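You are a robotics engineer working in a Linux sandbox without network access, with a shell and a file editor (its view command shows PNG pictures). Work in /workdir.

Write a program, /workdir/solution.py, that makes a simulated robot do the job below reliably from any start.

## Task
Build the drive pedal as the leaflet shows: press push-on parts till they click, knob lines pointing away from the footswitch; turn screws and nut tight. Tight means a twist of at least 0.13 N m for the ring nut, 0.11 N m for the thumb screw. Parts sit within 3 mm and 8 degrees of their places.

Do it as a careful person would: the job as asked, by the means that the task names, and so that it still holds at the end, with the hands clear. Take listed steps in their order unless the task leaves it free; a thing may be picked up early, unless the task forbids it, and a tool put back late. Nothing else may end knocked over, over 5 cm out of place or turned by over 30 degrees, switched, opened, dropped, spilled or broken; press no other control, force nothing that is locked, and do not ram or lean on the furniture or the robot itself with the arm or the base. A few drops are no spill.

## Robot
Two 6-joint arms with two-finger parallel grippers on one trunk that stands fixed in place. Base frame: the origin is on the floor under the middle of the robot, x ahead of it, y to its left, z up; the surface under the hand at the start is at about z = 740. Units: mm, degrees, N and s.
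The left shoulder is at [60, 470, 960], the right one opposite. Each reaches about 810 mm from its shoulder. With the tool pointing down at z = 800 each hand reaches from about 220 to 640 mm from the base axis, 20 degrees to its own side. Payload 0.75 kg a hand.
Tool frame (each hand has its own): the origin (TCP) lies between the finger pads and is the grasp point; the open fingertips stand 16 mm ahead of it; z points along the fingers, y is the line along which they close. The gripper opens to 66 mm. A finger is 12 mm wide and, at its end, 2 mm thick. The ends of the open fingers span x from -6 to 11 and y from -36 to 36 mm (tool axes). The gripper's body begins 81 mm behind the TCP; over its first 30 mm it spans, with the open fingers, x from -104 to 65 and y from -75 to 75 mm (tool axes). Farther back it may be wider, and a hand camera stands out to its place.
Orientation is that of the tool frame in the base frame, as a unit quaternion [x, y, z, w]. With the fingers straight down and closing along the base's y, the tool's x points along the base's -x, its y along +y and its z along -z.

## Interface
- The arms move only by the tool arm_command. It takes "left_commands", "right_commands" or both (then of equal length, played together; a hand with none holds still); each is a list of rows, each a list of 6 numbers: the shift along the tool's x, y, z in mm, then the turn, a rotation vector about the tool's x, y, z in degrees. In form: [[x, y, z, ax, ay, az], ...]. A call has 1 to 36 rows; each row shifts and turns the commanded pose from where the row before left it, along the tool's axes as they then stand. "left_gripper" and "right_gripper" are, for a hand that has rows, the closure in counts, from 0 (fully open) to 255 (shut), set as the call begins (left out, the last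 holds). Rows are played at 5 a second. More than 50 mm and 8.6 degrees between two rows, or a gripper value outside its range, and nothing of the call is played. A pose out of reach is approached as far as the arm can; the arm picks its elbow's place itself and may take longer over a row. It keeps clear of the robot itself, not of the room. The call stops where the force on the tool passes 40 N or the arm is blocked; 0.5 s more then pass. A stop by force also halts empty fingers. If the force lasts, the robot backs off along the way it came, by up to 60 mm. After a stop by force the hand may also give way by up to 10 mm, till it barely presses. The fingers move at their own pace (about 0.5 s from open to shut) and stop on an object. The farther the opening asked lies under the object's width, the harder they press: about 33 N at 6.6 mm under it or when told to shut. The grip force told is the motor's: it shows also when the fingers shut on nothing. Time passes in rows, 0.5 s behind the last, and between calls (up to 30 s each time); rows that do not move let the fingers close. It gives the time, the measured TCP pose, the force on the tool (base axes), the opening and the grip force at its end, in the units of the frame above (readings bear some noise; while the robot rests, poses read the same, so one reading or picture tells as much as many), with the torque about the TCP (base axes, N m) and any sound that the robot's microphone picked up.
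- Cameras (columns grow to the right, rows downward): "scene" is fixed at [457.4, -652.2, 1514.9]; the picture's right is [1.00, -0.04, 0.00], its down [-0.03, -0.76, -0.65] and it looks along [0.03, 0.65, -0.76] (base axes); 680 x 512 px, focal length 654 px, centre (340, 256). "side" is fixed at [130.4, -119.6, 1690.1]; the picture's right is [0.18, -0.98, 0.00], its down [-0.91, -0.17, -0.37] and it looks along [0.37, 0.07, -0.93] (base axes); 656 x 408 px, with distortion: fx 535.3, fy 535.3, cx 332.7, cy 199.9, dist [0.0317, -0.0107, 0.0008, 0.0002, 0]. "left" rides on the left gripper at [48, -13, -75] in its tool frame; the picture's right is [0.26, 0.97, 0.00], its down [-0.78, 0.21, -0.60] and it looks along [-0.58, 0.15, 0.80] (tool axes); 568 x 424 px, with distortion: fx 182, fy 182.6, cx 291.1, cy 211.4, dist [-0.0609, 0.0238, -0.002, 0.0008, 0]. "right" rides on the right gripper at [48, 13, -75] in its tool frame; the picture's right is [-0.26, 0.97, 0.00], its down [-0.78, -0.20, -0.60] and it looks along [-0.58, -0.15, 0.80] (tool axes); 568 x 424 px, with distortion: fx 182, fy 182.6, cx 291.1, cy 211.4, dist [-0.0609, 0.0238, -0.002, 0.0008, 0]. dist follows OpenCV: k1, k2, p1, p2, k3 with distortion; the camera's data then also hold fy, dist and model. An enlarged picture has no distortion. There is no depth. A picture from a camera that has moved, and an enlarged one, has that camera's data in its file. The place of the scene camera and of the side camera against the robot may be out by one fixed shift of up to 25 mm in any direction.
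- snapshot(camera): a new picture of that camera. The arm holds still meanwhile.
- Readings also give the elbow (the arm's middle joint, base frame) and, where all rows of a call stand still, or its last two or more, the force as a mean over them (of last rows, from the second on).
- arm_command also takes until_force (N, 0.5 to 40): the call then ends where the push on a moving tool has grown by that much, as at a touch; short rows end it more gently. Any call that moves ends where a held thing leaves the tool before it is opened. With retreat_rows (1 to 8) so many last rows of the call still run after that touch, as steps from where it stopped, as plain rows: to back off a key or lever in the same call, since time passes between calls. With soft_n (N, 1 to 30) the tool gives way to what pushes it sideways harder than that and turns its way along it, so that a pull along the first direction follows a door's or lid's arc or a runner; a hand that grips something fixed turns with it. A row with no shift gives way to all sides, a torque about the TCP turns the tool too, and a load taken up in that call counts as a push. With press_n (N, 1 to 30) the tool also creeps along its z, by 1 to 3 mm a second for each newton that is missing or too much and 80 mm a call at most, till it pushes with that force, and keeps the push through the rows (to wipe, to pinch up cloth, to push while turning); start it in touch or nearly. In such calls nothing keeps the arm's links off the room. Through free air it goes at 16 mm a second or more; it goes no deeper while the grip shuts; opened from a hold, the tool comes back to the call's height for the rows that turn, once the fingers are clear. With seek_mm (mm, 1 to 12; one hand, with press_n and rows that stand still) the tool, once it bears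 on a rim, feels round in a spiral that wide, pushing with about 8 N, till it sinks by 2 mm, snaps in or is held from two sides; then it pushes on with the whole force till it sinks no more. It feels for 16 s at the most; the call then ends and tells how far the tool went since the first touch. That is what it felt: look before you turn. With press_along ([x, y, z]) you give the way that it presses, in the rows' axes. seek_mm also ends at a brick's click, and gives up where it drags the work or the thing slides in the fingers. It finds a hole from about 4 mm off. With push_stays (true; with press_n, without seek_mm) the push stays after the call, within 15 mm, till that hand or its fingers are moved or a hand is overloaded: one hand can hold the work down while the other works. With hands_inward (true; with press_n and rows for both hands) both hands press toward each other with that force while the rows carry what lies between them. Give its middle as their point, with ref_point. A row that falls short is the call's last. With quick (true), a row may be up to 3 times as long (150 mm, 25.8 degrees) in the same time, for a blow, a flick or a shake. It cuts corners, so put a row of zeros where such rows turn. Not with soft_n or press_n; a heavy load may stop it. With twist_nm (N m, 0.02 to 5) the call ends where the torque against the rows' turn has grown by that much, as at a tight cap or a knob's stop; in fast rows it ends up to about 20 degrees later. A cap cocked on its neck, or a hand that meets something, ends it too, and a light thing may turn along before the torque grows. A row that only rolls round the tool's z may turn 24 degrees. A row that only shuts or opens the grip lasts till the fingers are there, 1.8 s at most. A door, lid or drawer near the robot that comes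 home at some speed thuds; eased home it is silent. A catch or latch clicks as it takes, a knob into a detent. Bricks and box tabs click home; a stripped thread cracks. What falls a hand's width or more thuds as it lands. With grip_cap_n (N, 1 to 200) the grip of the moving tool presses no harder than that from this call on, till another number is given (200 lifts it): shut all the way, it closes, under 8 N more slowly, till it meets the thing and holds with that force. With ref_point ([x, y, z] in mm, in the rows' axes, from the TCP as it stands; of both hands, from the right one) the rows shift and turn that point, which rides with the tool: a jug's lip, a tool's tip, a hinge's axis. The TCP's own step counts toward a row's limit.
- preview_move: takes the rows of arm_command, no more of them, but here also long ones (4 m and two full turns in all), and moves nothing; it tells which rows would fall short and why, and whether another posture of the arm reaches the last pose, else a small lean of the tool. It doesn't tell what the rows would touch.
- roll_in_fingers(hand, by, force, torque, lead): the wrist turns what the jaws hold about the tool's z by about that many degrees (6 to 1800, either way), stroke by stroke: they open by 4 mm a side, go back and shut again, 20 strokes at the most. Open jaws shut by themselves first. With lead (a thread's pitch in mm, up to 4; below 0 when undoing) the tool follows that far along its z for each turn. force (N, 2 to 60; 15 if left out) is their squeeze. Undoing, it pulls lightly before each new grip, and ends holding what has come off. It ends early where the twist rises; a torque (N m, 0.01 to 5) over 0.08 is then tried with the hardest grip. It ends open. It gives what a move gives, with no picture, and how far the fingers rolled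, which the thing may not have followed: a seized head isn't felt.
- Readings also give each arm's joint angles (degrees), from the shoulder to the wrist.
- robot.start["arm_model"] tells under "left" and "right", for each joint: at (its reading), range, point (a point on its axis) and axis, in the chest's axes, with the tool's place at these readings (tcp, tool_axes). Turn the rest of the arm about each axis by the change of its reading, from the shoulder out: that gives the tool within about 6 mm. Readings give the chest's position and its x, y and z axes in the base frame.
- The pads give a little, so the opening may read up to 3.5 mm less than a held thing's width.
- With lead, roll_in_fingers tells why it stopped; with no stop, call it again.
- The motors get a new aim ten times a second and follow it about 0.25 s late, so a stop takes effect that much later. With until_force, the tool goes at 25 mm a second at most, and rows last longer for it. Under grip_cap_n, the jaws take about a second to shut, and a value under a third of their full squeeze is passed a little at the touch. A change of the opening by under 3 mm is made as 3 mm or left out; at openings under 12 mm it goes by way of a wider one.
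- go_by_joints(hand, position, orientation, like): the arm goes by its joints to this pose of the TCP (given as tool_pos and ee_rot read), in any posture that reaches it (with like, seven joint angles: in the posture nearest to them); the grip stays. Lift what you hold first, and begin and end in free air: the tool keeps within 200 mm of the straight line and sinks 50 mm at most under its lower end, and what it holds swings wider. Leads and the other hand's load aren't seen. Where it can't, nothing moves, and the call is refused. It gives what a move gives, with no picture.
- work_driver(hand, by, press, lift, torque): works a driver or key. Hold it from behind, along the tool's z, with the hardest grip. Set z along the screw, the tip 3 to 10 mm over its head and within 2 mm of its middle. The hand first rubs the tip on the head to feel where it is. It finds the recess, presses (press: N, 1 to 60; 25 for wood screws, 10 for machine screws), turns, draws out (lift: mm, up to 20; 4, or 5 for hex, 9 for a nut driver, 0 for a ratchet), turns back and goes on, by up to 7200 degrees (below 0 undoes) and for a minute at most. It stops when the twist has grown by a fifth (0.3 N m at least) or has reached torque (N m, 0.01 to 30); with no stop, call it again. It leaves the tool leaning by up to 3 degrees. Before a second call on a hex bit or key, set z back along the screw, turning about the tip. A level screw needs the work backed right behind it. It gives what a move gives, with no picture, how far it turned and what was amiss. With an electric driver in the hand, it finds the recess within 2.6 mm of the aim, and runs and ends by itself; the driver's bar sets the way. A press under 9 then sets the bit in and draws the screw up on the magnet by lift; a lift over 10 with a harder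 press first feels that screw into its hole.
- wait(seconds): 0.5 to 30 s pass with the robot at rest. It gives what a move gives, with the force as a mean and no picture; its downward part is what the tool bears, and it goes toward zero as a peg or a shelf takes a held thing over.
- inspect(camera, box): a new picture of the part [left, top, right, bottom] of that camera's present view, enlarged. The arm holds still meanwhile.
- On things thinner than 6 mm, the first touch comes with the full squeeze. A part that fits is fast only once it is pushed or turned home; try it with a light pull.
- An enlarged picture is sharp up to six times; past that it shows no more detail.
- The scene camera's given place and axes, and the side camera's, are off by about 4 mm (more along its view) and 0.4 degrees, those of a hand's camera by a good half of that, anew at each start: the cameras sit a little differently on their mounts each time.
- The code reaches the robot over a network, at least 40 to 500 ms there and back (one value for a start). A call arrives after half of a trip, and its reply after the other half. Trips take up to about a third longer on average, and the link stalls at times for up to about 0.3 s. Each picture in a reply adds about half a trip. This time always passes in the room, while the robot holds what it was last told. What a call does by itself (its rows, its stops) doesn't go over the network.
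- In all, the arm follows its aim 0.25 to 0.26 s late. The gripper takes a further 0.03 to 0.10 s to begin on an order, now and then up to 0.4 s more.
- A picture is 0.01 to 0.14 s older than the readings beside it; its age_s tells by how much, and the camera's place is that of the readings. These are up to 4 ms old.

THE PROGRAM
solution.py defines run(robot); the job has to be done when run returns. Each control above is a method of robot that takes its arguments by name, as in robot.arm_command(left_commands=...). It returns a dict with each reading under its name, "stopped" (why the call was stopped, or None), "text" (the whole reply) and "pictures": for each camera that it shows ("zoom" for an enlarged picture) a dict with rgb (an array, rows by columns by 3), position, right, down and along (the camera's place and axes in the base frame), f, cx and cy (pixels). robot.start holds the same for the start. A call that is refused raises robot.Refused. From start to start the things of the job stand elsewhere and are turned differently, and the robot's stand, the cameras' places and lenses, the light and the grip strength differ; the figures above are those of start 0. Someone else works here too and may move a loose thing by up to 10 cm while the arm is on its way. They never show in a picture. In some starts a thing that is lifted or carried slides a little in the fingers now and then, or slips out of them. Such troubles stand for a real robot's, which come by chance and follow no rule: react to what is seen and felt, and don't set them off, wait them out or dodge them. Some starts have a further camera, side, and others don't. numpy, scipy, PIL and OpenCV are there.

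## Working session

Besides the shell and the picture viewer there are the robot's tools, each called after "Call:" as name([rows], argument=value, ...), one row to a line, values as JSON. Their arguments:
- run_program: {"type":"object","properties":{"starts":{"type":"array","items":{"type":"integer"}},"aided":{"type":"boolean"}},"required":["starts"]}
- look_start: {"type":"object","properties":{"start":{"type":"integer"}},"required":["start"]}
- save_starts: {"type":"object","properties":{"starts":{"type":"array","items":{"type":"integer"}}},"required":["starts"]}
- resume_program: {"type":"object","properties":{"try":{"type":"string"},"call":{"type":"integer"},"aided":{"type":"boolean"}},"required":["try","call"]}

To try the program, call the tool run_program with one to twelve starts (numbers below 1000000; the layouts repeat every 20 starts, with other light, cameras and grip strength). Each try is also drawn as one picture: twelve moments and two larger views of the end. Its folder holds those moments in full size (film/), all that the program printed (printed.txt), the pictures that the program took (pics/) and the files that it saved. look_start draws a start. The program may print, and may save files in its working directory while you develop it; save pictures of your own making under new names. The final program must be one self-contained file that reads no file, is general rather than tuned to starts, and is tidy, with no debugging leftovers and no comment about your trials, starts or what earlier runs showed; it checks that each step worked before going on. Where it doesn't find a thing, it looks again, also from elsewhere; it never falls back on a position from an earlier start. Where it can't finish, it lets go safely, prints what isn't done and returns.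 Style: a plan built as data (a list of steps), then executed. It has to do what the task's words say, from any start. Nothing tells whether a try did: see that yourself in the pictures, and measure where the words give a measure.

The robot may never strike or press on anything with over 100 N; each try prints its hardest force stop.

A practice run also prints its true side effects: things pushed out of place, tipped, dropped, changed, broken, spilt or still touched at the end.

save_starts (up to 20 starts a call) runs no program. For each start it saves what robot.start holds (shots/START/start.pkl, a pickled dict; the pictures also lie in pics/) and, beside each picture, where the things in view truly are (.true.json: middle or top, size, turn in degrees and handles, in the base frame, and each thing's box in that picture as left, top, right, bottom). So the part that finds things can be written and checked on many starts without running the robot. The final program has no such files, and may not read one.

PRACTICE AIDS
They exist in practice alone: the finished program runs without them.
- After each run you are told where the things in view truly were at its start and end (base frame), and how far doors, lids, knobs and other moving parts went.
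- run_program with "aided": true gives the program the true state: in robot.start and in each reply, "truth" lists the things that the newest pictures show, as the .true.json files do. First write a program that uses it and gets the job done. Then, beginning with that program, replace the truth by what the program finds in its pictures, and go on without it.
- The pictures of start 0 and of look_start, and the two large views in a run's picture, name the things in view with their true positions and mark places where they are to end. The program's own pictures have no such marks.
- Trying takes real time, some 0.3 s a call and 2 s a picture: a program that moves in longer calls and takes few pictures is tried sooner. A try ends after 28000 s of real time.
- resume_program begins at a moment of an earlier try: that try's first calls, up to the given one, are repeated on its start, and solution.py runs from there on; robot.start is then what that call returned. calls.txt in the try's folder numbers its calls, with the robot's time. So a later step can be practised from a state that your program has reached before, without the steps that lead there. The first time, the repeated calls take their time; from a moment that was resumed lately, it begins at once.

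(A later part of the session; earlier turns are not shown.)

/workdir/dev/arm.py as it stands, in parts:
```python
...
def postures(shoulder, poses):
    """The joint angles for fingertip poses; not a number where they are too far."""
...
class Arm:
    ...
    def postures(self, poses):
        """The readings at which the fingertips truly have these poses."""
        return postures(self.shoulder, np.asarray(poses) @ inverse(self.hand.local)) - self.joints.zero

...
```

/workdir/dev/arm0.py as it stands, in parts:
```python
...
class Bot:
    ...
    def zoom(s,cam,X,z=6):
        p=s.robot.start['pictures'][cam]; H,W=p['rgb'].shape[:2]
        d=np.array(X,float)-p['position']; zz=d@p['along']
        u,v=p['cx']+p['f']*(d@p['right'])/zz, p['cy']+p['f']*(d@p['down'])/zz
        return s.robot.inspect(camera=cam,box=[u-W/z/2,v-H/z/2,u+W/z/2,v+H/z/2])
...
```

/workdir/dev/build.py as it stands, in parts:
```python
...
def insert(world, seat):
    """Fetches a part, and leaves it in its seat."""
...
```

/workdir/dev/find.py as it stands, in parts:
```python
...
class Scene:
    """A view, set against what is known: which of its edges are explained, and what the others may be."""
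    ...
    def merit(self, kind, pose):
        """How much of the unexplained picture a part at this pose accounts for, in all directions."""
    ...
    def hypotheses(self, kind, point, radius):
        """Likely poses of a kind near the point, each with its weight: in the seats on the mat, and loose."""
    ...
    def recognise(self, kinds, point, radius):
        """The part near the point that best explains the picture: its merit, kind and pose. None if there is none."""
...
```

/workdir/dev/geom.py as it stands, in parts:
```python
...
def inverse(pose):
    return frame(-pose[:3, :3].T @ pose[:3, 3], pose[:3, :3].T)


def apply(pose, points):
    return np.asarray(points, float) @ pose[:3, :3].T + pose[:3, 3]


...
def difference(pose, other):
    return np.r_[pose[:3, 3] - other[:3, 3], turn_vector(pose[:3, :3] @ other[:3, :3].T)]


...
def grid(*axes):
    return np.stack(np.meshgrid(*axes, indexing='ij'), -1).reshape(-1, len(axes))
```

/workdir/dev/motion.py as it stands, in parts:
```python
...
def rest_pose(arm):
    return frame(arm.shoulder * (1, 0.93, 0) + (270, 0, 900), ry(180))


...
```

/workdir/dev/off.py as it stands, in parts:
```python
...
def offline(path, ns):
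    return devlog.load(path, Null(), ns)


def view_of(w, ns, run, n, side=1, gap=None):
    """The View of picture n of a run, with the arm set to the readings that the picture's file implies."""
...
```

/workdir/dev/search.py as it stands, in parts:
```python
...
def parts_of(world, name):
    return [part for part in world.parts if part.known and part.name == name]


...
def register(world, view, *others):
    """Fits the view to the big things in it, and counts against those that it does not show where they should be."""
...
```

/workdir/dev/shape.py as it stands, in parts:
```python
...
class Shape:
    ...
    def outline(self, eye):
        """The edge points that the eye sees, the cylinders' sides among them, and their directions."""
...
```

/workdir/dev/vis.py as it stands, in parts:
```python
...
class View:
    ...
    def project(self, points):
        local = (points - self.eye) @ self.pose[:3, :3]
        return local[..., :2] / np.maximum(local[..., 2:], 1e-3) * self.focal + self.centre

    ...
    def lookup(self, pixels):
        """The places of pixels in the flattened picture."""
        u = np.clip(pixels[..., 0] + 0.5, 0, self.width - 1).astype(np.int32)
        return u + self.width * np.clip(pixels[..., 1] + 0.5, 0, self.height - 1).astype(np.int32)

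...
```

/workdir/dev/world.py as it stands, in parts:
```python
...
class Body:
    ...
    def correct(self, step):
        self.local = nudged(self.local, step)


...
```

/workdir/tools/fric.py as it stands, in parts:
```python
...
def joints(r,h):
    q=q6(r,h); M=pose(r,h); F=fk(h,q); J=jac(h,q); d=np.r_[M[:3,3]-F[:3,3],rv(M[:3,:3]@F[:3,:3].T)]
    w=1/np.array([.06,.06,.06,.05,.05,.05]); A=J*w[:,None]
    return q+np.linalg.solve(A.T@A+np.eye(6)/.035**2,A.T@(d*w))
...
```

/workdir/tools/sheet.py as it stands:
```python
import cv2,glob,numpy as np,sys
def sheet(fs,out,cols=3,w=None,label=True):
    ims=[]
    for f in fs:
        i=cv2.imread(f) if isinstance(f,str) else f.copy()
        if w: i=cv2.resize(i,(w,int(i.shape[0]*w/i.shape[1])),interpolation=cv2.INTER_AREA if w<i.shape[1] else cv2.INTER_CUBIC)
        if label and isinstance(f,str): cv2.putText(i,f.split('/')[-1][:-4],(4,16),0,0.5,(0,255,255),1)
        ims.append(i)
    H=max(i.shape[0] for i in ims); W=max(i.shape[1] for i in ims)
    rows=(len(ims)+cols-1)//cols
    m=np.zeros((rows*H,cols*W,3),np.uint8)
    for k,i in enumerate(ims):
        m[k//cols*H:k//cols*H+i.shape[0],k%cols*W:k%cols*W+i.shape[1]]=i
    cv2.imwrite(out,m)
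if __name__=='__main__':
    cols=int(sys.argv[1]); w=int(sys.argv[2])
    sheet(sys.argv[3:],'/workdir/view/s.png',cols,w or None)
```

Call:
run_program(starts=[22,23,26,20,31,35])

```text
start 22: the program ran to its end; ended at 826 s after 365 calls; force stops 0; side effects: none; picture: runs/037_start22/film.png
truly, at the start (base frame, mm): block battery middle [446.0, 149.0, 757.0], turned 34.0 degrees; circuit board middle [530.0, 76.0, 781.0], turned -90.0 degrees; pedal shell middle [530.0, -10.0, 766.0], turned -90.0 degrees; nylon washer middle [545.0, -200.0, 758.0], turned -90.0 degrees; transistor middle [660.0, -333.0, 745.0], turned 166.0 degrees; transistor middle [643.0, -191.0, 753.0], turned 128.0 degrees; transistor middle [541.0, -225.0, 753.0], turned 84.0 degrees; blue capacitor middle [658.0, -255.0, 745.0], turned 104.0 degrees; yellow capacitor middle [615.0, -332.0, 766.0], turned -90.0 degrees; red lamp middle [581.0, -335.0, 753.0], turned 39.0 degrees; ring nut middle [545.0, -255.0, 761.0], turned -90.0 degrees; footswitch cap middle [387.0, -270.0, 746.0], turned -167.0 degrees; pointer knob middle [500.0, -208.0, 757.0], turned -175.0 degrees; pointer knob middle [513.0, -356.0, 757.0], turned 154.0 degrees; pointer knob middle [458.0, -418.0, 748.0], turned 149.0 degrees; thumb screw middle [686.0, -272.0, 748.0], turned -149.0 degrees
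truly, at the end (base frame, mm): block battery middle [306.0, 58.0, 757.0], turned 38.0 degrees; circuit board middle [419.0, -196.0, 786.0], turned -86.0 degrees; pedal shell middle [404.0, -197.0, 773.0], turned -86.0 degrees; nylon washer middle [425.0, -285.0, 758.0], turned -86.0 degrees; transistor middle [660.0, -333.0, 745.0], turned 166.0 degrees; transistor middle [359.0, -400.0, 754.0], turned 7.0 degrees; transistor middle [423.0, -306.0, 754.0], turned 87.0 degrees; blue capacitor middle [658.0, -255.0, 745.0], turned 104.0 degrees; yellow capacitor middle [504.0, -412.0, 766.0], turned -86.0 degrees; red lamp middle [477.0, -412.0, 753.0], turned 43.0 degrees; ring nut middle [429.0, -340.0, 761.0], turned -86.0 degrees; footswitch cap middle [324.0, -455.0, 760.0], turned 3.0 degrees; pointer knob middle [381.0, -296.0, 757.0], turned -170.0 degrees; pointer knob middle [406.0, -442.0, 757.0], turned 158.0 degrees; pointer knob middle [325.0, -335.0, 757.0], turned -87.0 degrees; thumb screw middle [686.0, -272.0, 748.0], turned -149.0 degrees

start 23: the program ran to its end; ended at 837 s after 333 calls; force stops 0; side effects: none; picture: runs/037_start23/film.png
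truly, at the start (base frame, mm): block battery middle [406.0, 165.0, 754.0], turned 84.0 degrees; circuit board middle [562.0, 150.0, 780.0], turned -134.0 degrees; pedal shell middle [530.0, 40.0, 766.0], turned -90.0 degrees; nylon washer middle [545.0, -150.0, 758.0], turned -90.0 degrees; transistor middle [571.0, -133.0, 753.0], turned 179.0 degrees; transistor middle [709.0, -262.0, 745.0], turned -79.0 degrees; transistor middle [654.0, -181.0, 744.0], turned -3.0 degrees; blue capacitor middle [667.0, -126.0, 745.0], turned 16.0 degrees; yellow capacitor middle [668.0, -304.0, 745.0], turned 84.0 degrees; red lamp middle [615.0, -320.0, 770.0], turned -90.0 degrees; ring nut middle [545.0, -205.0, 761.0], turned -90.0 degrees; footswitch cap middle [388.0, -210.0, 746.0], turned 154.0 degrees; pointer knob middle [335.0, -124.0, 748.0], turned -157.0 degrees; pointer knob middle [434.0, -256.0, 757.0], turned 156.0 degrees; pointer knob middle [341.0, -336.0, 748.0], turned -168.0 degrees; thumb screw middle [521.0, -247.0, 757.0], turned 167.0 degrees
truly, at the end (base frame, mm): block battery middle [278.0, 13.0, 757.0], turned -91.0 degrees; circuit board middle [393.0, -171.0, 786.0], turned -89.0 degrees; pedal shell middle [378.0, -171.0, 773.0], turned -89.0 degrees; nylon washer middle [395.0, -261.0, 758.0], turned -89.0 degrees; transistor middle [424.0, -243.0, 754.0], turned 1.0 degrees; transistor middle [709.0, -262.0, 745.0], turned -79.0 degrees; transistor middle [654.0, -181.0, 744.0], turned -3.0 degrees; blue capacitor middle [667.0, -126.0, 745.0], turned 16.0 degrees; yellow capacitor middle [668.0, -304.0, 745.0], turned 84.0 degrees; red lamp middle [468.0, -429.0, 770.0], turned -89.0 degrees; ring nut middle [396.0, -316.0, 761.0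], turned -89.0 degrees; footswitch cap middle [286.0, -438.0, 755.0], turned 81.0 degrees; pointer knob middle [280.0, -266.0, 757.0], turned -90.0 degrees; pointer knob middle [286.0, -369.0, 757.0], turned 157.0 degrees; pointer knob middle [331.0, -317.0, 757.0], turned -91.0 degrees; thumb screw middle [375.0, -359.0, 757.0], turned -8.0 degrees

start 26: the program crashed; ended at 633 s after 218 calls; force stops 0; side effects: none; picture: runs/037_start26/film.png
truly, at the start (base frame, mm): block battery middle [434.0, 240.0, 757.0], turned -23.0 degrees; circuit board middle [554.0, 190.0, 780.0], turned 98.0 degrees; pedal shell middle [530.0, 90.0, 766.0], turned -90.0 degrees; nylon washer middle [545.0, -100.0, 758.0], turned -90.0 degrees; transistor middle [641.0, -75.0, 754.0], turned -47.0 degrees; transistor middle [586.0, -78.0, 754.0], turned -65.0 degrees; transistor middle [684.0, -219.0, 745.0], turned 133.0 degrees; blue capacitor middle [523.0, -114.0, 754.0], turned -47.0 degrees; yellow capacitor middle [615.0, -232.0, 766.0], turned -90.0 degrees; red lamp middle [615.0, -270.0, 770.0], turned -90.0 degrees; ring nut middle [545.0, -155.0, 761.0], turned -90.0 degrees; footswitch cap middle [408.0, -152.0, 751.0], turned -122.0 degrees; pointer knob middle [482.0, -88.0, 757.0], turned 123.0 degrees; pointer knob middle [402.0, -194.0, 749.0], turned -89.0 degrees; pointer knob middle [495.0, -267.0, 757.0], turned 89.0 degrees; thumb screw middle [545.0, -213.0, 765.0], turned -90.0 degrees
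truly, at the end (base frame, mm): block battery middle [249.0, 112.0, 757.0], turned -21.0 degrees; circuit board middle [371.0, 67.0, 780.0], turned 100.0 degrees; pedal shell middle [350.0, -35.0, 766.0], turned -88.0 degrees; nylon washer middle [372.0, -224.0, 758.0], turned -87.0 degrees; transistor middle [467.0, -193.0, 754.0], turned 118.0 degrees; transistor middle [413.0, -201.0, 754.0], turned -41.0 degrees; transistor middle [684.0, -219.0, 745.0], turned 133.0 degrees; blue capacitor middle [358.0, -239.0, 754.0], turned 2.0 degrees; yellow capacitor middle [448.0, -353.0, 766.0], turned -86.0 degrees; red lamp middle [450.0, -391.0, 770.0], turned -87.0 degrees; ring nut middle [375.0, -279.0, 761.0], turned -87.0 degrees; footswitch cap middle [289.0, -309.0, 755.0], turned 131.0 degrees; pointer knob middle [308.0, -216.0, 757.0], turned 126.0 degrees; pointer knob middle [268.0, -404.0, 757.0], turned -103.0 degrees; pointer knob middle [332.0, -393.0, 757.0], turned 92.0 degrees; thumb screw middle [377.0, -337.0, 765.0], turned -87.0 degrees
dev: too many troubles

start 20: the program crashed; ended at 1371 s after 613 calls; force stops 0; side effects: none; picture: runs/037_start20/film.png
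truly, at the start (base frame, mm): block battery middle [395.0, 115.0, 753.0], turned -48.0 degrees; circuit board middle [530.0, 126.0, 781.0], turned -90.0 degrees; pedal shell middle [530.0, 40.0, 766.0], turned -90.0 degrees; nylon washer middle [545.0, -150.0, 758.0], turned -90.0 degrees; transistor middle [543.0, -234.0, 753.0], turned -134.0 degrees; transistor middle [674.0, -280.0, 745.0], turned -11.0 degrees; transistor middle [559.0, -125.0, 753.0], turned 75.0 degrees; blue capacitor middle [533.0, -165.0, 754.0], turned -156.0 degrees; yellow capacitor middle [615.0, -282.0, 766.0], turned -90.0 degrees; red lamp middle [585.0, -308.0, 753.0], turned 54.0 degrees; ring nut middle [545.0, -205.0, 761.0], turned -90.0 degrees; footswitch cap middle [402.0, -141.0, 751.0], turned 76.0 degrees; pointer knob middle [509.0, -202.0, 757.0], turned -177.0 degrees; pointer knob middle [424.0, -260.0, 757.0], turned 173.0 degrees; pointer knob middle [465.0, -331.0, 757.0], turned -53.0 degrees; thumb screw middle [587.0, -227.0, 757.0], turned 125.0 degrees
truly, at the end (base frame, mm): block battery middle [316.0, -171.0, 764.0], turned -87.0 degrees; circuit board middle [393.0, -168.0, 786.0], turned -88.0 degrees; pedal shell middle [376.0, -68.0, 766.0], turned -88.0 degrees; nylon washer middle [397.0, -257.0, 758.0], turned -88.0 degrees; transistor middle [391.0, -150.0, 773.0], turned 62.0 degrees; transistor middle [392.0, -168.0, 773.0], turned -178.0 degrees; transistor middle [392.0, -186.0, 773.0], turned -17.0 degrees; blue capacitor middle [387.0, -272.0, 754.0], turned 26.0 degrees; yellow capacitor middle [367.0, -187.0, 775.0], turned -132.0 degrees; red lamp middle [367.0, -169.0, 779.0], turned -133.0 degrees; ring nut middle [399.0, -312.0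, 761.0], turned -88.0 degrees; footswitch cap middle [340.0, -367.0, 755.0], turned -69.0 degrees; pointer knob middle [363.0, -311.0, 757.0], turned -175.0 degrees; pointer knob middle [281.0, -372.0, 757.0], turned 176.0 degrees; pointer knob middle [326.0, -441.0, 757.0], turned -50.0 degrees; thumb screw middle [443.0, -332.0, 757.0], turned 128.0 degrees
dev: too many troubles

start 31: the program crashed; ended at 1469 s after 646 calls; force stops 0; side effects: none; picture: runs/037_start31/film.png
truly, at the start (base frame, mm): block battery middle [424.0, 192.0, 757.0], turned -92.0 degrees; circuit board middle [530.0, 126.0, 781.0], turned -90.0 degrees; pedal shell middle [530.0, 40.0, 766.0], turned -90.0 degrees; nylon washer middle [545.0, -150.0, 758.0], turned -90.0 degrees; transistor middle [591.0, -276.0, 753.0], turned 6.0 degrees; transistor middle [655.0, -146.0, 745.0], turned -173.0 degrees; transistor middle [589.0, -119.0, 753.0], turned 60.0 degrees; blue capacitor middle [683.0, -260.0, 745.0], turned 72.0 degrees; yellow capacitor middle [615.0, -282.0, 766.0], turned -90.0 degrees; red lamp middle [615.0, -320.0, 770.0], turned -90.0 degrees; ring nut middle [545.0, -205.0, 761.0], turned -90.0 degrees; footswitch cap middle [425.0, -163.0, 755.0], turned -66.0 degrees; pointer knob middle [396.0, -121.0, 749.0], turned 89.0 degrees; pointer knob middle [434.0, -308.0, 757.0], turned -122.0 degrees; pointer knob middle [438.0, -416.0, 748.0], turned 148.0 degrees; thumb screw middle [675.0, -214.0, 748.0], turned -140.0 degrees
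truly, at the end (base frame, mm): block battery middle [314.0, -172.0, 764.0], turned -89.0 degrees; circuit board middle [393.0, -170.0, 786.0], turned -88.0 degrees; pedal shell middle [376.0, -70.0, 766.0], turned -89.0 degrees; nylon washer middle [395.0, -260.0, 758.0], turned -88.0 degrees; transistor middle [392.0, -170.0, 773.0], turned -30.0 degrees; transistor middle [392.0, -188.0, 773.0], turned -120.0 degrees; transistor middle [391.0, -152.0, 773.0], turned 61.0 degrees; blue capacitor middle [683.0, -260.0, 745.0], turned 72.0 degrees; yellow capacitor middle [468.0, -390.0, 766.0], turned -88.0 degrees; red lamp middle [561.0, -274.0, 744.0], turned 30.0 degrees; ring nut middle [396.0, -315.0, 761.0], turned -88.0 degrees; footswitch cap middle [275.0, -276.0, 755.0], turned -65.0 degrees; pointer knob middle [295.0, -331.0, 757.0], turned -14.0 degrees; pointer knob middle [289.0, -420.0, 757.0], turned -120.0 degrees; pointer knob middle [336.0, -382.0, 757.0], turned -30.0 degrees; thumb screw middle [675.0, -214.0, 748.0], turned -140.0 degrees
dev: too many troubles

start 35: the program crashed; ended at 1773 s after 669 calls; force stops 0; side effects: none; picture: runs/037_start35/film.png
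truly, at the start (base frame, mm): block battery middle [358.0, 32.0, 748.0], turned -13.0 degrees; circuit board middle [547.0, 108.0, 779.0], turned 69.0 degrees; pedal shell middle [530.0, -10.0, 766.0], turned -90.0 degrees; nylon washer middle [545.0, -200.0, 758.0], turned -90.0 degrees; transistor middle [696.0, -297.0, 745.0], turned 104.0 degrees; transistor middle [567.0, -323.0, 753.0], turned -108.0 degrees; transistor middle [578.0, -59.0, 753.0], turned -140.0 degrees; blue capacitor middle [643.0, -231.0, 754.0], turned -86.0 degrees; yellow capacitor middle [615.0, -332.0, 766.0], turned -90.0 degrees; red lamp middle [520.0, -349.0, 753.0], turned -28.0 degrees; ring nut middle [545.0, -255.0, 761.0], turned -90.0 degrees; footswitch cap middle [443.0, -238.0, 755.0], turned 65.0 degrees; pointer knob middle [505.0, -225.0, 757.0], turned 71.0 degrees; pointer knob middle [506.0, -379.0, 757.0], turned 97.0 degrees; pointer knob middle [426.0, -351.0, 757.0], turned -21.0 degrees; thumb screw middle [571.0, -184.0, 757.0], turned -45.0 degrees
truly, at the end (base frame, mm): block battery middle [347.0, -201.0, 764.0], turned -88.0 degrees; circuit board middle [425.0, -198.0, 786.0], turned -88.0 degrees; pedal shell middle [408.0, -98.0, 766.0], turned -88.0 degrees; nylon washer middle [429.0, -287.0, 758.0], turned -88.0 degrees; transistor middle [423.0, -198.0, 773.0], turned -88.0 degrees; transistor middle [423.0, -180.0, 773.0], turned -107.0 degrees; transistor middle [424.0, -216.0, 773.0], turned -103.0 degrees; blue capacitor middle [398.0, -181.0, 775.0], turned 16.0 degrees; yellow capacitor middle [399.0, -217.0, 775.0], turned 78.0 degrees; red lamp middle [398.0, -199.0, 779.0], turned -43.0 degrees; ring nut middle [431.0, -342.0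, 761.0], turned -88.0 degrees; footswitch cap middle [328.0, -329.0, 755.0], turned 67.0 degrees; pointer knob middle [390.0, -314.0, 757.0], turned 73.0 degrees; pointer knob middle [398.0, -467.0, 757.0], turned 99.0 degrees; pointer knob middle [317.0, -442.0, 757.0], turned -18.0 degrees; thumb screw middle [455.0, -270.0, 757.0], turned -41.0 degrees
dev: too many troubles
```

```bash
cd /workdir; for s in 22 23 26 20 31 35; do echo == $s; grep -E 'TROUBLE|SAVED|  ! |\] mat ' runs/037_start$s/log.txt | grep -v snap | cut -c1-150; done
```

```text
== 22
[c70 t130 r150 u18] TROUBLE the battery is not to be seen
[c161 t389 r551 u115] SAVED found call 161
[c259 t627 r858 u129] mat [-1.61  7.64  0.02  0.01 -0.01  3.91]
[c259 t627 r858 u129] SAVED near call 259
[c318 t748 r986 u136] SAVED s1 call 318
[c365 t826 r1079 u139] SAVED s8 call 365
== 23
[c115 t333 r413 u98] SAVED found call 115
[c229 t630 r769 u114] mat [-0.26  3.83 -0.19  0.02 -0.03  1.05]
[c229 t630 r769 u114] SAVED near call 229
[c288 t744 r919 u118] SAVED s1 call 288
[c333 t836 r1041 u121] SAVED s8 call 333
== 26
[c107 t304 r410 u106] SAVED found call 107
[c192 t542 r718 u121] mat [-1.24  6.88  0.08 -0.02 -0.01  2.95]
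[c192 t542 r718 u121] SAVED near call 192
[c196 t556 r731 u123] TROUBLE the battery cannot be gripped where it lies
[c203 t580 r751 u125] TROUBLE the battery cannot be gripped where it lies
[c210 t604 r770 u128] TROUBLE the battery cannot be gripped where it lies
[c218 t633 r794 u130] TROUBLE the battery cannot be gripped where it lies
== 20
[c104 t286 r392 u101] SAVED found call 104
[c177 t470 r646 u112] mat [-0.42  4.76 -0.16  0.   -0.01  2.05]
[c177 t470 r646 u112] SAVED near call 177
[c215 t543 r743 u114] SAVED s0 call 215
[c241 t593 r816 u117] SAVED s1 call 241
[c279 t677 r928 u122] SAVED s2 call 279
[c353 t830 r1168 u135] SAVED s3 call 353
[c405 t933 r1323 u140] SAVED s4 call 405
[c491 t1112 r1584 u153] SAVED s5 call 491
[c545 t1224 r1727 u156] TROUBLE the yellow capacitor is not home
[c569 t1272 r1788 u158] TROUBLE the yellow capacitor is not home
[c590 t1318 r1841 u159] TROUBLE the yellow capacitor is not home
[c613 t1371 r1903 u160] TROUBLE the yellow capacitor is not home
== 31
[c99 t277 r385 u101] SAVED found call 99
[c172 t456 r621 u111] mat [-1.29  3.24 -0.15  0.03  0.02  1.06]
[c172 t456 r621 u111] SAVED near call 172
[c244 t605 r774 u123] TROUBLE the battery cannot be turned the right way
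[c251 t622 r789 u125] TROUBLE the battery cannot be gripped where it lies
[c330 t783 r938 u136] TROUBLE the battery cannot be turned the right way
[c371 t864 r1013 u139] SAVED s0 call 371
[c428 t966 r1142 u144] SAVED s1 call 428
[c494 t1112 r1342 u157] SAVED s2 call 494
[c552 t1243 r1505 u170] SAVED s3 call 552
[c614 t1382 r1638 u180] SAVED s4 call 614
[c646 t1469 r1702 u190] TROUBLE the lamp is not where it was
== 35
[c121 t363 r421 u98] SAVED found call 121
[c197 t585 r699 u109] mat [-0.18  3.06 -0.15  0.08  0.05  1.96]
[c197 t585 r699 u109] SAVED near call 197
[c240 t678 r802 u112] SAVED s0 call 240
[c266 t749 r881 u115] SAVED s1 call 266
[c329 t905 r1082 u127] SAVED s2 call 329
[c383 t1044 r1265 u139] SAVED s3 call 383
[c448 t1211 r1477 u154] SAVED s4 call 448
[c457 t1248 r1508 u160] TROUBLE the arm did not get to its place
[c533 t1435 r1718 u172] SAVED s5 call 533
[c567 t1516 r1801 u175] SAVED s6 call 567
[c625 t1661 r2003 u188] TROUBLE the blue capacitor is not home
[c648 t1720 r2085 u189] TROUBLE the blue capacitor is not home
[c669 t1773 r2159 u190] TROUBLE the blue capacitor is not home
```

```bash
cd /workdir; f(){ grep -v '\] v[0-9]' runs/$1/log.txt | awk -F'[c ]' -v a=$2 -v b=$3 '$2>=a && $2<=b' | sed -E 's/ t[0-9]+ r[0-9]+ u[0-9]+//; s/ +/ /g' | grep -v 'in hand' | cut -c1-${4:-125}; }; f 037_start20 505 545; echo; for s in 20 31 35; do grep -B0 -A1 'snap' runs/037_start$s/log.txt | grep -v snap | grep -v '^--' | sed -E 's/ t[0-9]+ r[0-9]+ u[0-9]+//; s/ +/ /g' | cut -c1-110; done
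```

```text
[c505] gap 9.00 10
[c514] lined up [-0.09 0.21 0.78 0.02 -0.06 0.06]
[c515] enter 4.60 1.78 [-0.86 -0.39 1.78 -0.3 0.21 0.05] F [-1 -2 3] model [ 0 1 10]
[c516] enter 4.60 1.40 [ 0.14 0.64 1.4 -0.02 -0.09 0.05] F [ 0 1 11] model [-2 -1 16]
[c517] ! arm_command None snap
[c517] sink 3 0.46 [-0.13 0.07 0.46 -0.02 -0.1 0.03] F [2 0 9] model [-4 -3 16]
[c518] push 4 0.34 [-0. 0.1 0.34 0.06 -0.19 0.02] F [ 3 1 16] model [-6 -5 18]
[c519] push 7 0.39 [ 0.01 0.09 0.39 0.16 -0.18 0.01] F [ 1 1 17] model [-5 -5 20]
[c520] push 10 0.39 [ 0. 0.1 0.39 0.15 -0.19 -0.04] F [ 2 1 16] model [-4 -4 21]
[c521] push 13 0.35 [ 0. 0.09 0.35 0.17 -0.31 0.02] F [ 5 5 19] model [-5 -4 23]
[c522] push 16 0.36 [-0.02 0.03 0.36 0.27 -0.23 -0.09] F [ 2 2 19] model [-6 -6 27]
[c523] push 19 0.27 [-0.14 -0.05 0.27 0.26 -0.2 -0.1 ] F [ 1 1 23] model [-7 -7 31]
[c524] push 22 0.26 [-0.2 -0.06 0.26 0.25 -0.17 -0.11] F [ 4 3 26] model [-8 -8 36]
[c525] push 25 -0.45 [-0.13 -0.2 -0.45 0.24 -0.39 -0.2 ] F [ 4 4 28] model [-12 -11 40]
[c526] push 28 -0.85 [-0.34 -0.4 -0.85 0.23 -0.41 -0.16] F [ 3 3 28] model [-15 -13 44]
[c527] down (0.48818309384365, -0.7486887290873483, 0.4644289997728001)
[c530] confirm yellow capacitor 0.04 0.05 0.29 False
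[c535] push 4 1.10 [-0.18 -0.77 1.1 0.04 -0.08 0.18] F [-1 -1 8] model [-7 -7 16]
[c536] push 7 0.98 [-0.06 -0.88 0.98 0.02 -0.14 0.22] F [ 2 2 15] model [-7 -7 20]
[c537] push 10 0.98 [ 0.05 -0.77 0.98 0.09 -0.21 0.21] F [ 0 1 18] model [-7 -7 22]
[c538] push 13 0.98 [ 0.01 -0.76 0.98 0.16 -0.32 0.17] F [ 1 1 19] model [-9 -8 24]
[c539] push 16 0.98 [-0.03 -0.82 0.98 0.21 -0.26 0.17] F [ 2 2 23] model [-10 -9 28]
[c540] push 19 0.89 [-0.13 -0.86 0.89 0.19 -0.29 0.09] F [ 1 2 25] model [-11 -11 32]
[c541] push 22 0.89 [-0.13 -0.95 0.89 0.18 -0.29 0.08] F [ 4 4 30] model [-13 -12 37]
[c542] push 25 0.78 [-0.06 -1.01 0.78 0.25 -0.3 0. ] F [ 3 4 34] model [-15 -14 41]
[c545] TROUBLE the yellow capacitor is not home

[c275] push 4 0.50 [ 0.47 0.1 0.5 -0.1 -0.29 0.56] F [-9 -7 14] model [-7 -5 19]
[c349] push 10 0.35 [-0.04 1.82 0.35 0.62 0.09 -0.14] F [-7 -8 17] model [-11 -22 22]
[c401] push 7 0.39 [ 0.45 0.5 0.39 -0.36 -0.76 0.5 ] F [-4 -3 14] model [-8 -4 24]
[c487] push 13 -0.26 [ 0.8 1.12 -0.26 -0.43 -0.6 0.33] F [-8 -6 25] model [-12 -6 26]
[c517] sink 3 0.46 [-0.13 0.07 0.46 -0.02 -0.1 0.03] F [2 0 9] model [-4 -3 16]
[c490] push 10 0.26 [ 0.63 0.68 0.26 -0.1 -0.51 0.29] F [-6 -4 18] model [-9 -4 21]
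[c548] push 4 1.00 [ 0.67 0.24 1. -0.09 -0.24 -0.19] F [-6 -4 11] model [-4 -7 15]
[c610] push 7 0.37 [ 0.78 0.38 0.37 -0.3 -0.76 0.43] F [-6 -2 12] model [-9 -4 24]
[c325] push 4 0.18 [ 1.04 0.31 0.18 -0.09 -0.72 0.12] F [-8 -5 11] model [-18 -5 22]
[c379] push 4 0.11 [ 0.82 0.44 0.11 -0.25 -0.51 0.22] F [-5 -3 13] model [-13 -5 25]
[c444] push 7 -0.22 [ 0.73 0.31 -0.22 -0.54 -0.7 0.58] F [-7 -4 16] model [-8 -4 26]
[c529] push 13 -0.44 [ 1.47 -0.11 -0.44 -0.72 -0.98 0.33] F [-10 -6 27] model [-10 -3 30]
[c563] push 10 0.50 [ 0.08 -0.89 0.5 0.15 -0.03 -0.05] F [ 0 0 14] model [-6 -5 19]
[c600] sink 3 0.57 [ 0.28 0.87 0.57 0.19 -0.11 -0.11] F [-4 -5 9] model [ -7 -12 17]
```

```bash
cd /workdir; cat > tools/l.sh <<'E'
#!/bin/bash
# l.sh run from to [width] [exclude regex]
grep -v -E "${5:-\] v[0-9]|in hand}" /workdir/runs/$1/log.txt | awk -F'[c ]' -v a=$2 -v b=$3 '$2>=a && $2<=b' | sed -E 's/ t[0-9]+ r[0-9]+ u[0-9]+//; s/ +/ /g' | cut -c1-${4:-125}
E
chmod +x tools/l.sh; tools/l.sh 037_start31 615 646 150; echo; tools/l.sh 037_start31 172 345 150 '\] v[0-9]|in hand|gap|at grip|lined'; echo;  tools/l.sh 037_start35 449 458 150
```

```text
[c622] direct lamp inf
[c622] by stopover 12.26
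[c622] take lamp right cost 12.26 z [0.77 0. 0.64] [ 0.62 0.39 -0.67] [-0.52 0. 10.17] [ 471.84 -426.93 774.05]
[c631] at grip [ 0.52 0.21 -0.14 0.03 0.06 -0.11]
[c632] gap 7.00 8
[c638] set down [ 4.34 -1.61 3.06 -0.32 -1.1 -0.06]
[c644] direct lamp 7.02
[c644] take lamp right cost 7.02 z [ 0.87 0. -0.5 ] [-0.07 0.58 -0.81] [-1. 0. 6.27] [ 566.52 -277.23 745.11]
[c646] TROUBLE the lamp is not where it was

[c172] mat [-1.29 3.24 -0.15 0.03 0.02 1.06]
[c172] SAVED near call 172
[c172] STEP 0 battery
[c176] direct battery inf
[c176] by stopover 24.20
[c176] take battery left cost 24.20 z [ 0. 0. -1.] [-0.02 -0.04 -1. ] [ 0. 1. 10.] [272.26 81.84 756.3 ]
[c187] set down [-0.94 1.69 -0.96 0.3 0.29 0.19]
[c193] direct battery inf
[c193] by stopover 25.45
[c193] take battery left cost 25.45 z [ 0. 0. -1.] [ 0.01 -0.04 -1. ] [0. 0. 5.5] [273.98 81.54 756.41]
[c204] set down [-0.33 -0.58 -0.21 0.09 0.2 0.08]
[c210] direct battery inf
[c210] by stopover 25.45
[c210] take battery left cost 25.45 z [ 0. 0. -1.] [ 0.01 -0.04 -1. ] [0. 0. 5.5] [273.79 78.73 755.82]
[c224] set down [-0.05 -0.09 0.45 -0.17 -0.01 -0.23]
[c230] direct battery inf
[c230] by stopover 24.20
[c230] take battery left cost 24.20 z [ 0. 0. -1.] [-0.03 -0.04 -1. ] [ 0. 1. 10.] [273.63 79.59 756.11]
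[c242] set down [-0.66 -0.14 0.25 -0.09 0.03 -0.3 ]
[c244] TROUBLE the battery cannot be turned the right way
[c251] direct battery inf
[c251] by stopover inf
[c251] TROUBLE the battery cannot be gripped where it lies
[c258] direct battery inf
[c258] by stopover 25.46
[c258] take battery left cost 25.46 z [ 0. 0. -1.] [-0.01 -0.05 -1. ] [0. 0. 5.5] [273.59 78.86 756.14]
[c270] set down [ 0.88 -0.81 0.91 -0.16 -0.02 0.13]
[c276] direct battery inf
[c276] by stopover 23.89
[c276] take battery left cost 23.89 z [ 0. 0. -1.] [-0.08 -0.03 -1. ] [0. 1. 8.5] [273.91 79.4 756.03]
[c291] set down [ 0.01 -0.68 0.32 -0.13 -0.11 0.05]
[c297] direct battery inf
[c297] by stopover 25.47
[c297] take battery left cost 25.47 z [ 0. 0. -1.] [ 0. -0.04 -1. ] [0. 0. 5.5] [274.35 78.03 757.15]
[c309] set down [-0.67 0.05 0.44 0.03 0.11 -0.22]
[c315] direct battery inf
[c315] by stopover 25.47
[c315] take battery left cost 25.47 z [ 0. 0. -1.] [ 0. -0.04 -1. ] [0. 0. 5.5] [273.27 79.11 756.47]
[c328] set down [ 1.96 -1.55 2.15 -0.33 -0.4 -0.04]
[c330] TROUBLE the battery cannot be turned the right way
[c337] direct battery 1.32
[c337] take battery right cost 1.32 z [ 0. 0.17 -0.98] [-0.02 0.1 -0.99] [0. 1.69 7.06] [275.65 78.02 757.03]

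[c456] direct lamp inf
[c456] by stopover 11.57
[c456] take lamp right cost 11.57 z [ 0.98 0. -0.17] [ 0.41 -0.31 -0.86] [-0.35 0. 6.03] [ 407.08 -439.3 752.49]
[c457] TROUBLE the arm did not get to its place
```

```bash
cd /workdir; awk -F'[c ]' '$2>=18 && $2<=100' runs/037_start22/log.txt | sed -E 's/ t[0-9]+ r[0-9]+ u[0-9]+//; s/ +/ /g' | cut -c1-100 | head -42 | paste - - | cut -c1-200
```

```text
[c19] v5 l mat:0.73/2.8 plate:0.69/3.4 chi 2	[c21] v6 l mat:0.66/0.9 plate:0.77/1.0 chi 5
[c23] v7 l mat:0.56/1.1 plate:0.81/1.0 shell:0.91/0.9 chi 19	[c25] v8 l mat:0.76/0.6 plate:0.74/0.4 shell:0.94/0.5 chi 5
[c27] v9 l mat:0.62/0.7 shell:0.91/0.2 chi 7	[c29] v10 l mat:0.91/0.4 shell:0.95/0.2 board:0.73/0.6 chi 4
[c31] v11 l mat:0.54/0.3 shell:0.93/0.3 board:0.72/0.8 chi 6	[c33] v12 l mat:0.95/0.6 shell:0.85/0.2 board:0.71/1.0 chi 3
[c35] v13 l mat:0.85/0.2 shell:0.93/0.2 board:0.69/0.2 chi 3	[c37] v14 l mat:0.69/0.3 chi 1
[c39] v15 l mat:0.66/1.1 chi 7	[c41] v16 l mat:0.83/0.2 chi 0
[c43] v17 l mat:0.72/0.6 plate:0.89/0.6 shell:0.89/0.5 board:0.88/0.5 chi 7	[c45] v18 l mat:0.78/0.6 plate:0.96/0.4 shell:0.88/0.4 board:0.68/0.3 chi 8
[c47] v19 l mat:0.58/0.7 shell:0.94/1.1 board:0.67/0.6 chi 14	[c49] v20 l mat:0.66/0.2 chi 1
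[c51] v21 l mat:0.74/0.2 chi 0	[c53] v22 l mat:0.76/0.4 chi 1
[c55] v23 l 	[c57] v24 l 
[c59] v25 l mat:0.77/0.2 chi 0	[c61] v26 l mat:0.74/0.3 shell:0.86/0.3 chi 1
[c64] v27 r mat:0.78/0.6 chi 1	[c66] v28 r mat:0.87/0.6 plate:0.83/1.1 chi 4
[c68] v29 r mat:0.80/0.4 plate:0.73/0.5 shell:0.94/0.5 chi 3	[c70] v30 r mat:0.73/0.4 plate:0.74/0.4 shell:0.89/0.6 board:0.78/0.6 chi 7
[c70] TROUBLE the battery is not to be seen	[c83] v31 r mat mat:0.82/0.7 plate:0.69/1.1 chi 4
[c85] v32 r mat:0.78/0.6 plate:0.74/0.7 shell:0.89/0.9 board:0.66/1.8 chi 6	[c87] v33 r mat:0.78/0.5 plate:0.66/0.7 shell:0.85/0.9 board:0.66/0.8 chi 7
[c90] v34 l mat:0.75/0.3 plate:0.70/0.4 shell:0.84/0.4 board:0.64/0.8 chi 4	[c92] v35 l mat:0.83/0.3 plate:0.67/0.2 shell:0.85/0.5 board:0.53/1.0 chi 8
[c94] v36 l mat:0.94/0.8 shell:0.93/0.8 board:0.71/1.0 chi 8	[c96] v37 l mat:0.92/0.2 battery:0.74/0.6 chi 1
[c98] v38 l mat:0.75/0.6 battery:0.70/2.9 chi 37	
```

```bash
cd /workdir; python3 tools/sheet.py 3 420 runs/037_start22/v00{14,15,16,19,20,36}.jpg
```

```text
(no output)
```

View /workdir/view/s.png

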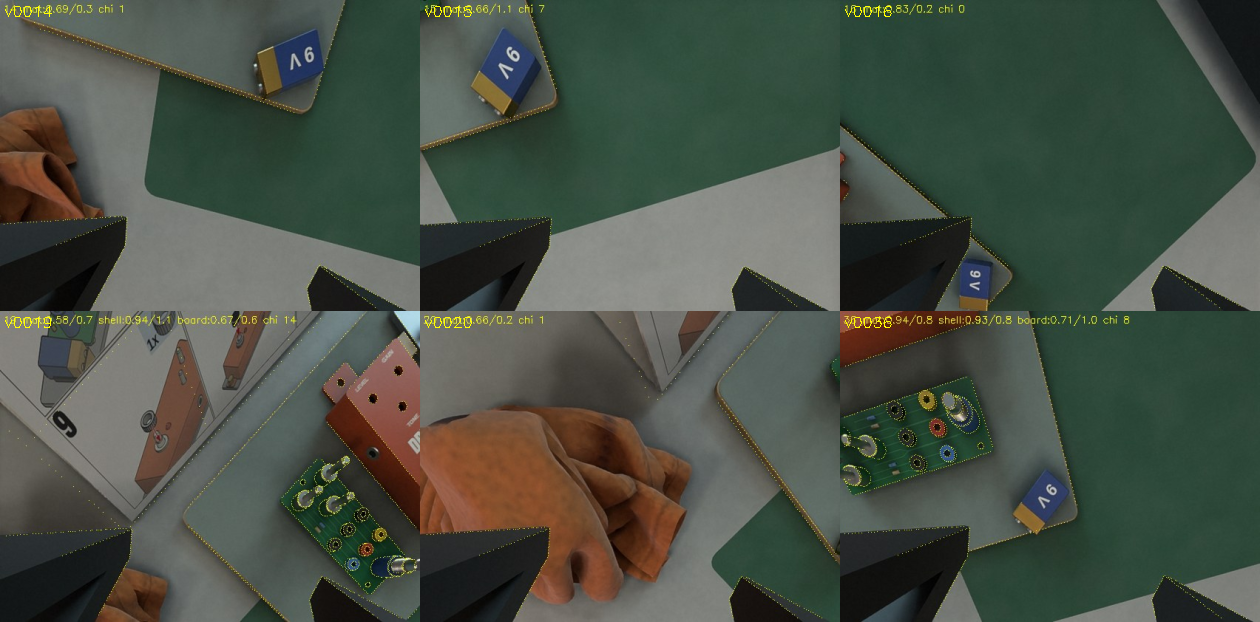

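```bash
cd /workdir; python3 tools/sheet.py 2 560 runs/037_start22/v00{12,13}.jpg; ls runs/037_start22/k00* | head -12 | xargs -n1 basename | paste -s
```

```text
k0007.pkl	k0008.pkl	k0010.pkl	k0011.pkl	k0037.pkl	k0038.pkl	k0084.pkl	k0085.pkl	k0086.pkl	k0087.pkl	k0088.pkl	k0089.pkl
```

View /workdir/view/s.png

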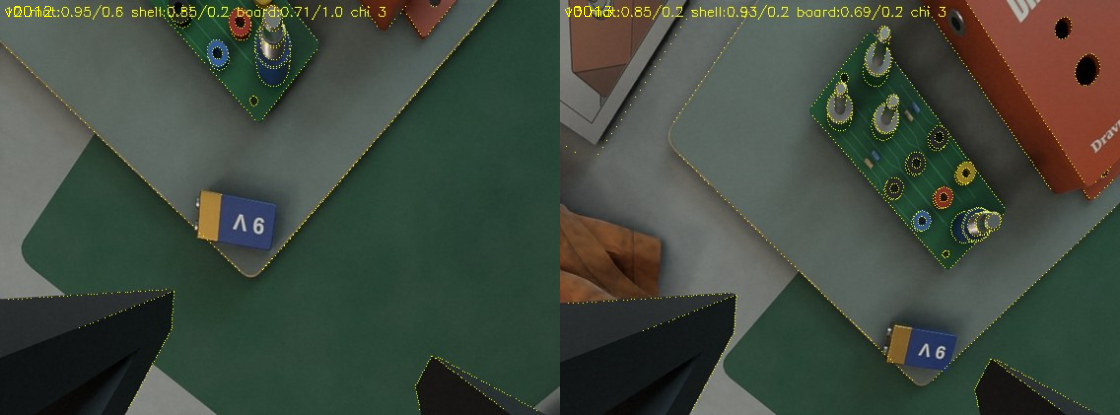

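```bash
cd /workdir; ls runs/037_start22/pics | grep zoom.png | sed -n 12,16p | paste -s; cat > /tmp/q.py <<'E'
import sys,time,os; sys.path.insert(0,'/workdir/dev')
import build as M, devlog, off, numpy as np
from build import *
os.chdir('/tmp'); devlog.STATE['offline']=True
w=off.offline('/workdir/runs/037_start22/found.state',vars(M))
b=parts_of(w,'battery')[0]; true=b.pose; b.known=False
import glob
n=int(sorted(glob.glob('/workdir/runs/037_start22/pics/*zoom.png'))[13].split('/')[-1][:3])
w.arms[1].joints.reading=w.arms[1].postures(rest_pose(w.arms[1])); w.arms[1].joints.correct(np.zeros(6))
v=off.view_of(w,vars(M),'037_start22',n,0)
print(register(w,v))
point=apply(w.mat.pose,(-100,235,5)); k=KINDS['battery']; sc=Scene(w,v)
print('true merit',sc.merit(k,true), true[:3,3], point)
for pose,wt in sc.hypotheses(k,point,77):
    print(difference(pose,true),wt,sc.merit(k,pose))
r=sc.recognise([k],point,60); print(r and (r[0],difference(r[2],true)))
E
python3 /tmp/q.py
```

```text
036_zoom.png	038_zoom.png	041_zoom.png	044_zoom.png	047_zoom.png
{<world.Body object at 0x7fb275270150>: 0.9549533425654645, <search.Part object at 0x7fb2756e8d70>: 0.8373176421300395, <search.Part object at 0x7fb2756ae990>: 0.7056708003564917}
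true merit 0.0 [444.53 150.38 749.24] [429.08 126.01 753.96]
[ 0.22 -0.73 -0.77 -3.53  1.43  5.79] 1.0 0.0
[ 2.59  1.9   4.63  4.32 -8.93  5.55] 1.0 0.0
[ -1.96  -1.72   4.18 -10.3   12.75  -3.96] 1.0 0.0
None
```

```bash
cd /workdir; cat >> /tmp/q.py <<'E'
pts=v.outline(k.shape,true,sc.veils)[0]; print(len(pts), len(k.shape.outline(apply(inverse(true),v.eye))[0]))
px=v.project(apply(true,grid([-9,9],[-5,5,15,20],[17])))
rgb=v.rgb.reshape(-1,3)[v.lookup(px)]+4.; print(rgb, np.log(rgb[:,0]/rgb[:,1]), np.log(rgb[:,2]/rgb[:,1]))
# colour cast over all starts: battery blue in the hand cameras
E
python3 /tmp/q.py | tail -12; ls shots | head -30 | paste -s
```

```text
[ 2.59  1.9   4.63  4.32 -8.93  5.55] 1.0 0.0
[ -1.96  -1.72   4.18 -10.3   12.75  -3.96] 1.0 0.0
None
170 171
[[ 55.  65. 102.]
 [ 54.  66. 105.]
 [ 54.  67. 106.]
 [ 53.  66. 105.]
 [ 59.  69. 109.]
 [ 56.  69. 107.]
 [ 54.  65. 104.]
 [ 55.  68. 107.]] [-0.17 -0.2  -0.22 -0.22 -0.16 -0.21 -0.19 -0.21] [0.45 0.46 0.46 0.46 0.46 0.44 0.47 0.45]
0	1	10	11	12	13	14	15	16	17	18	19	2	3	4	5	6	7	8	9
```

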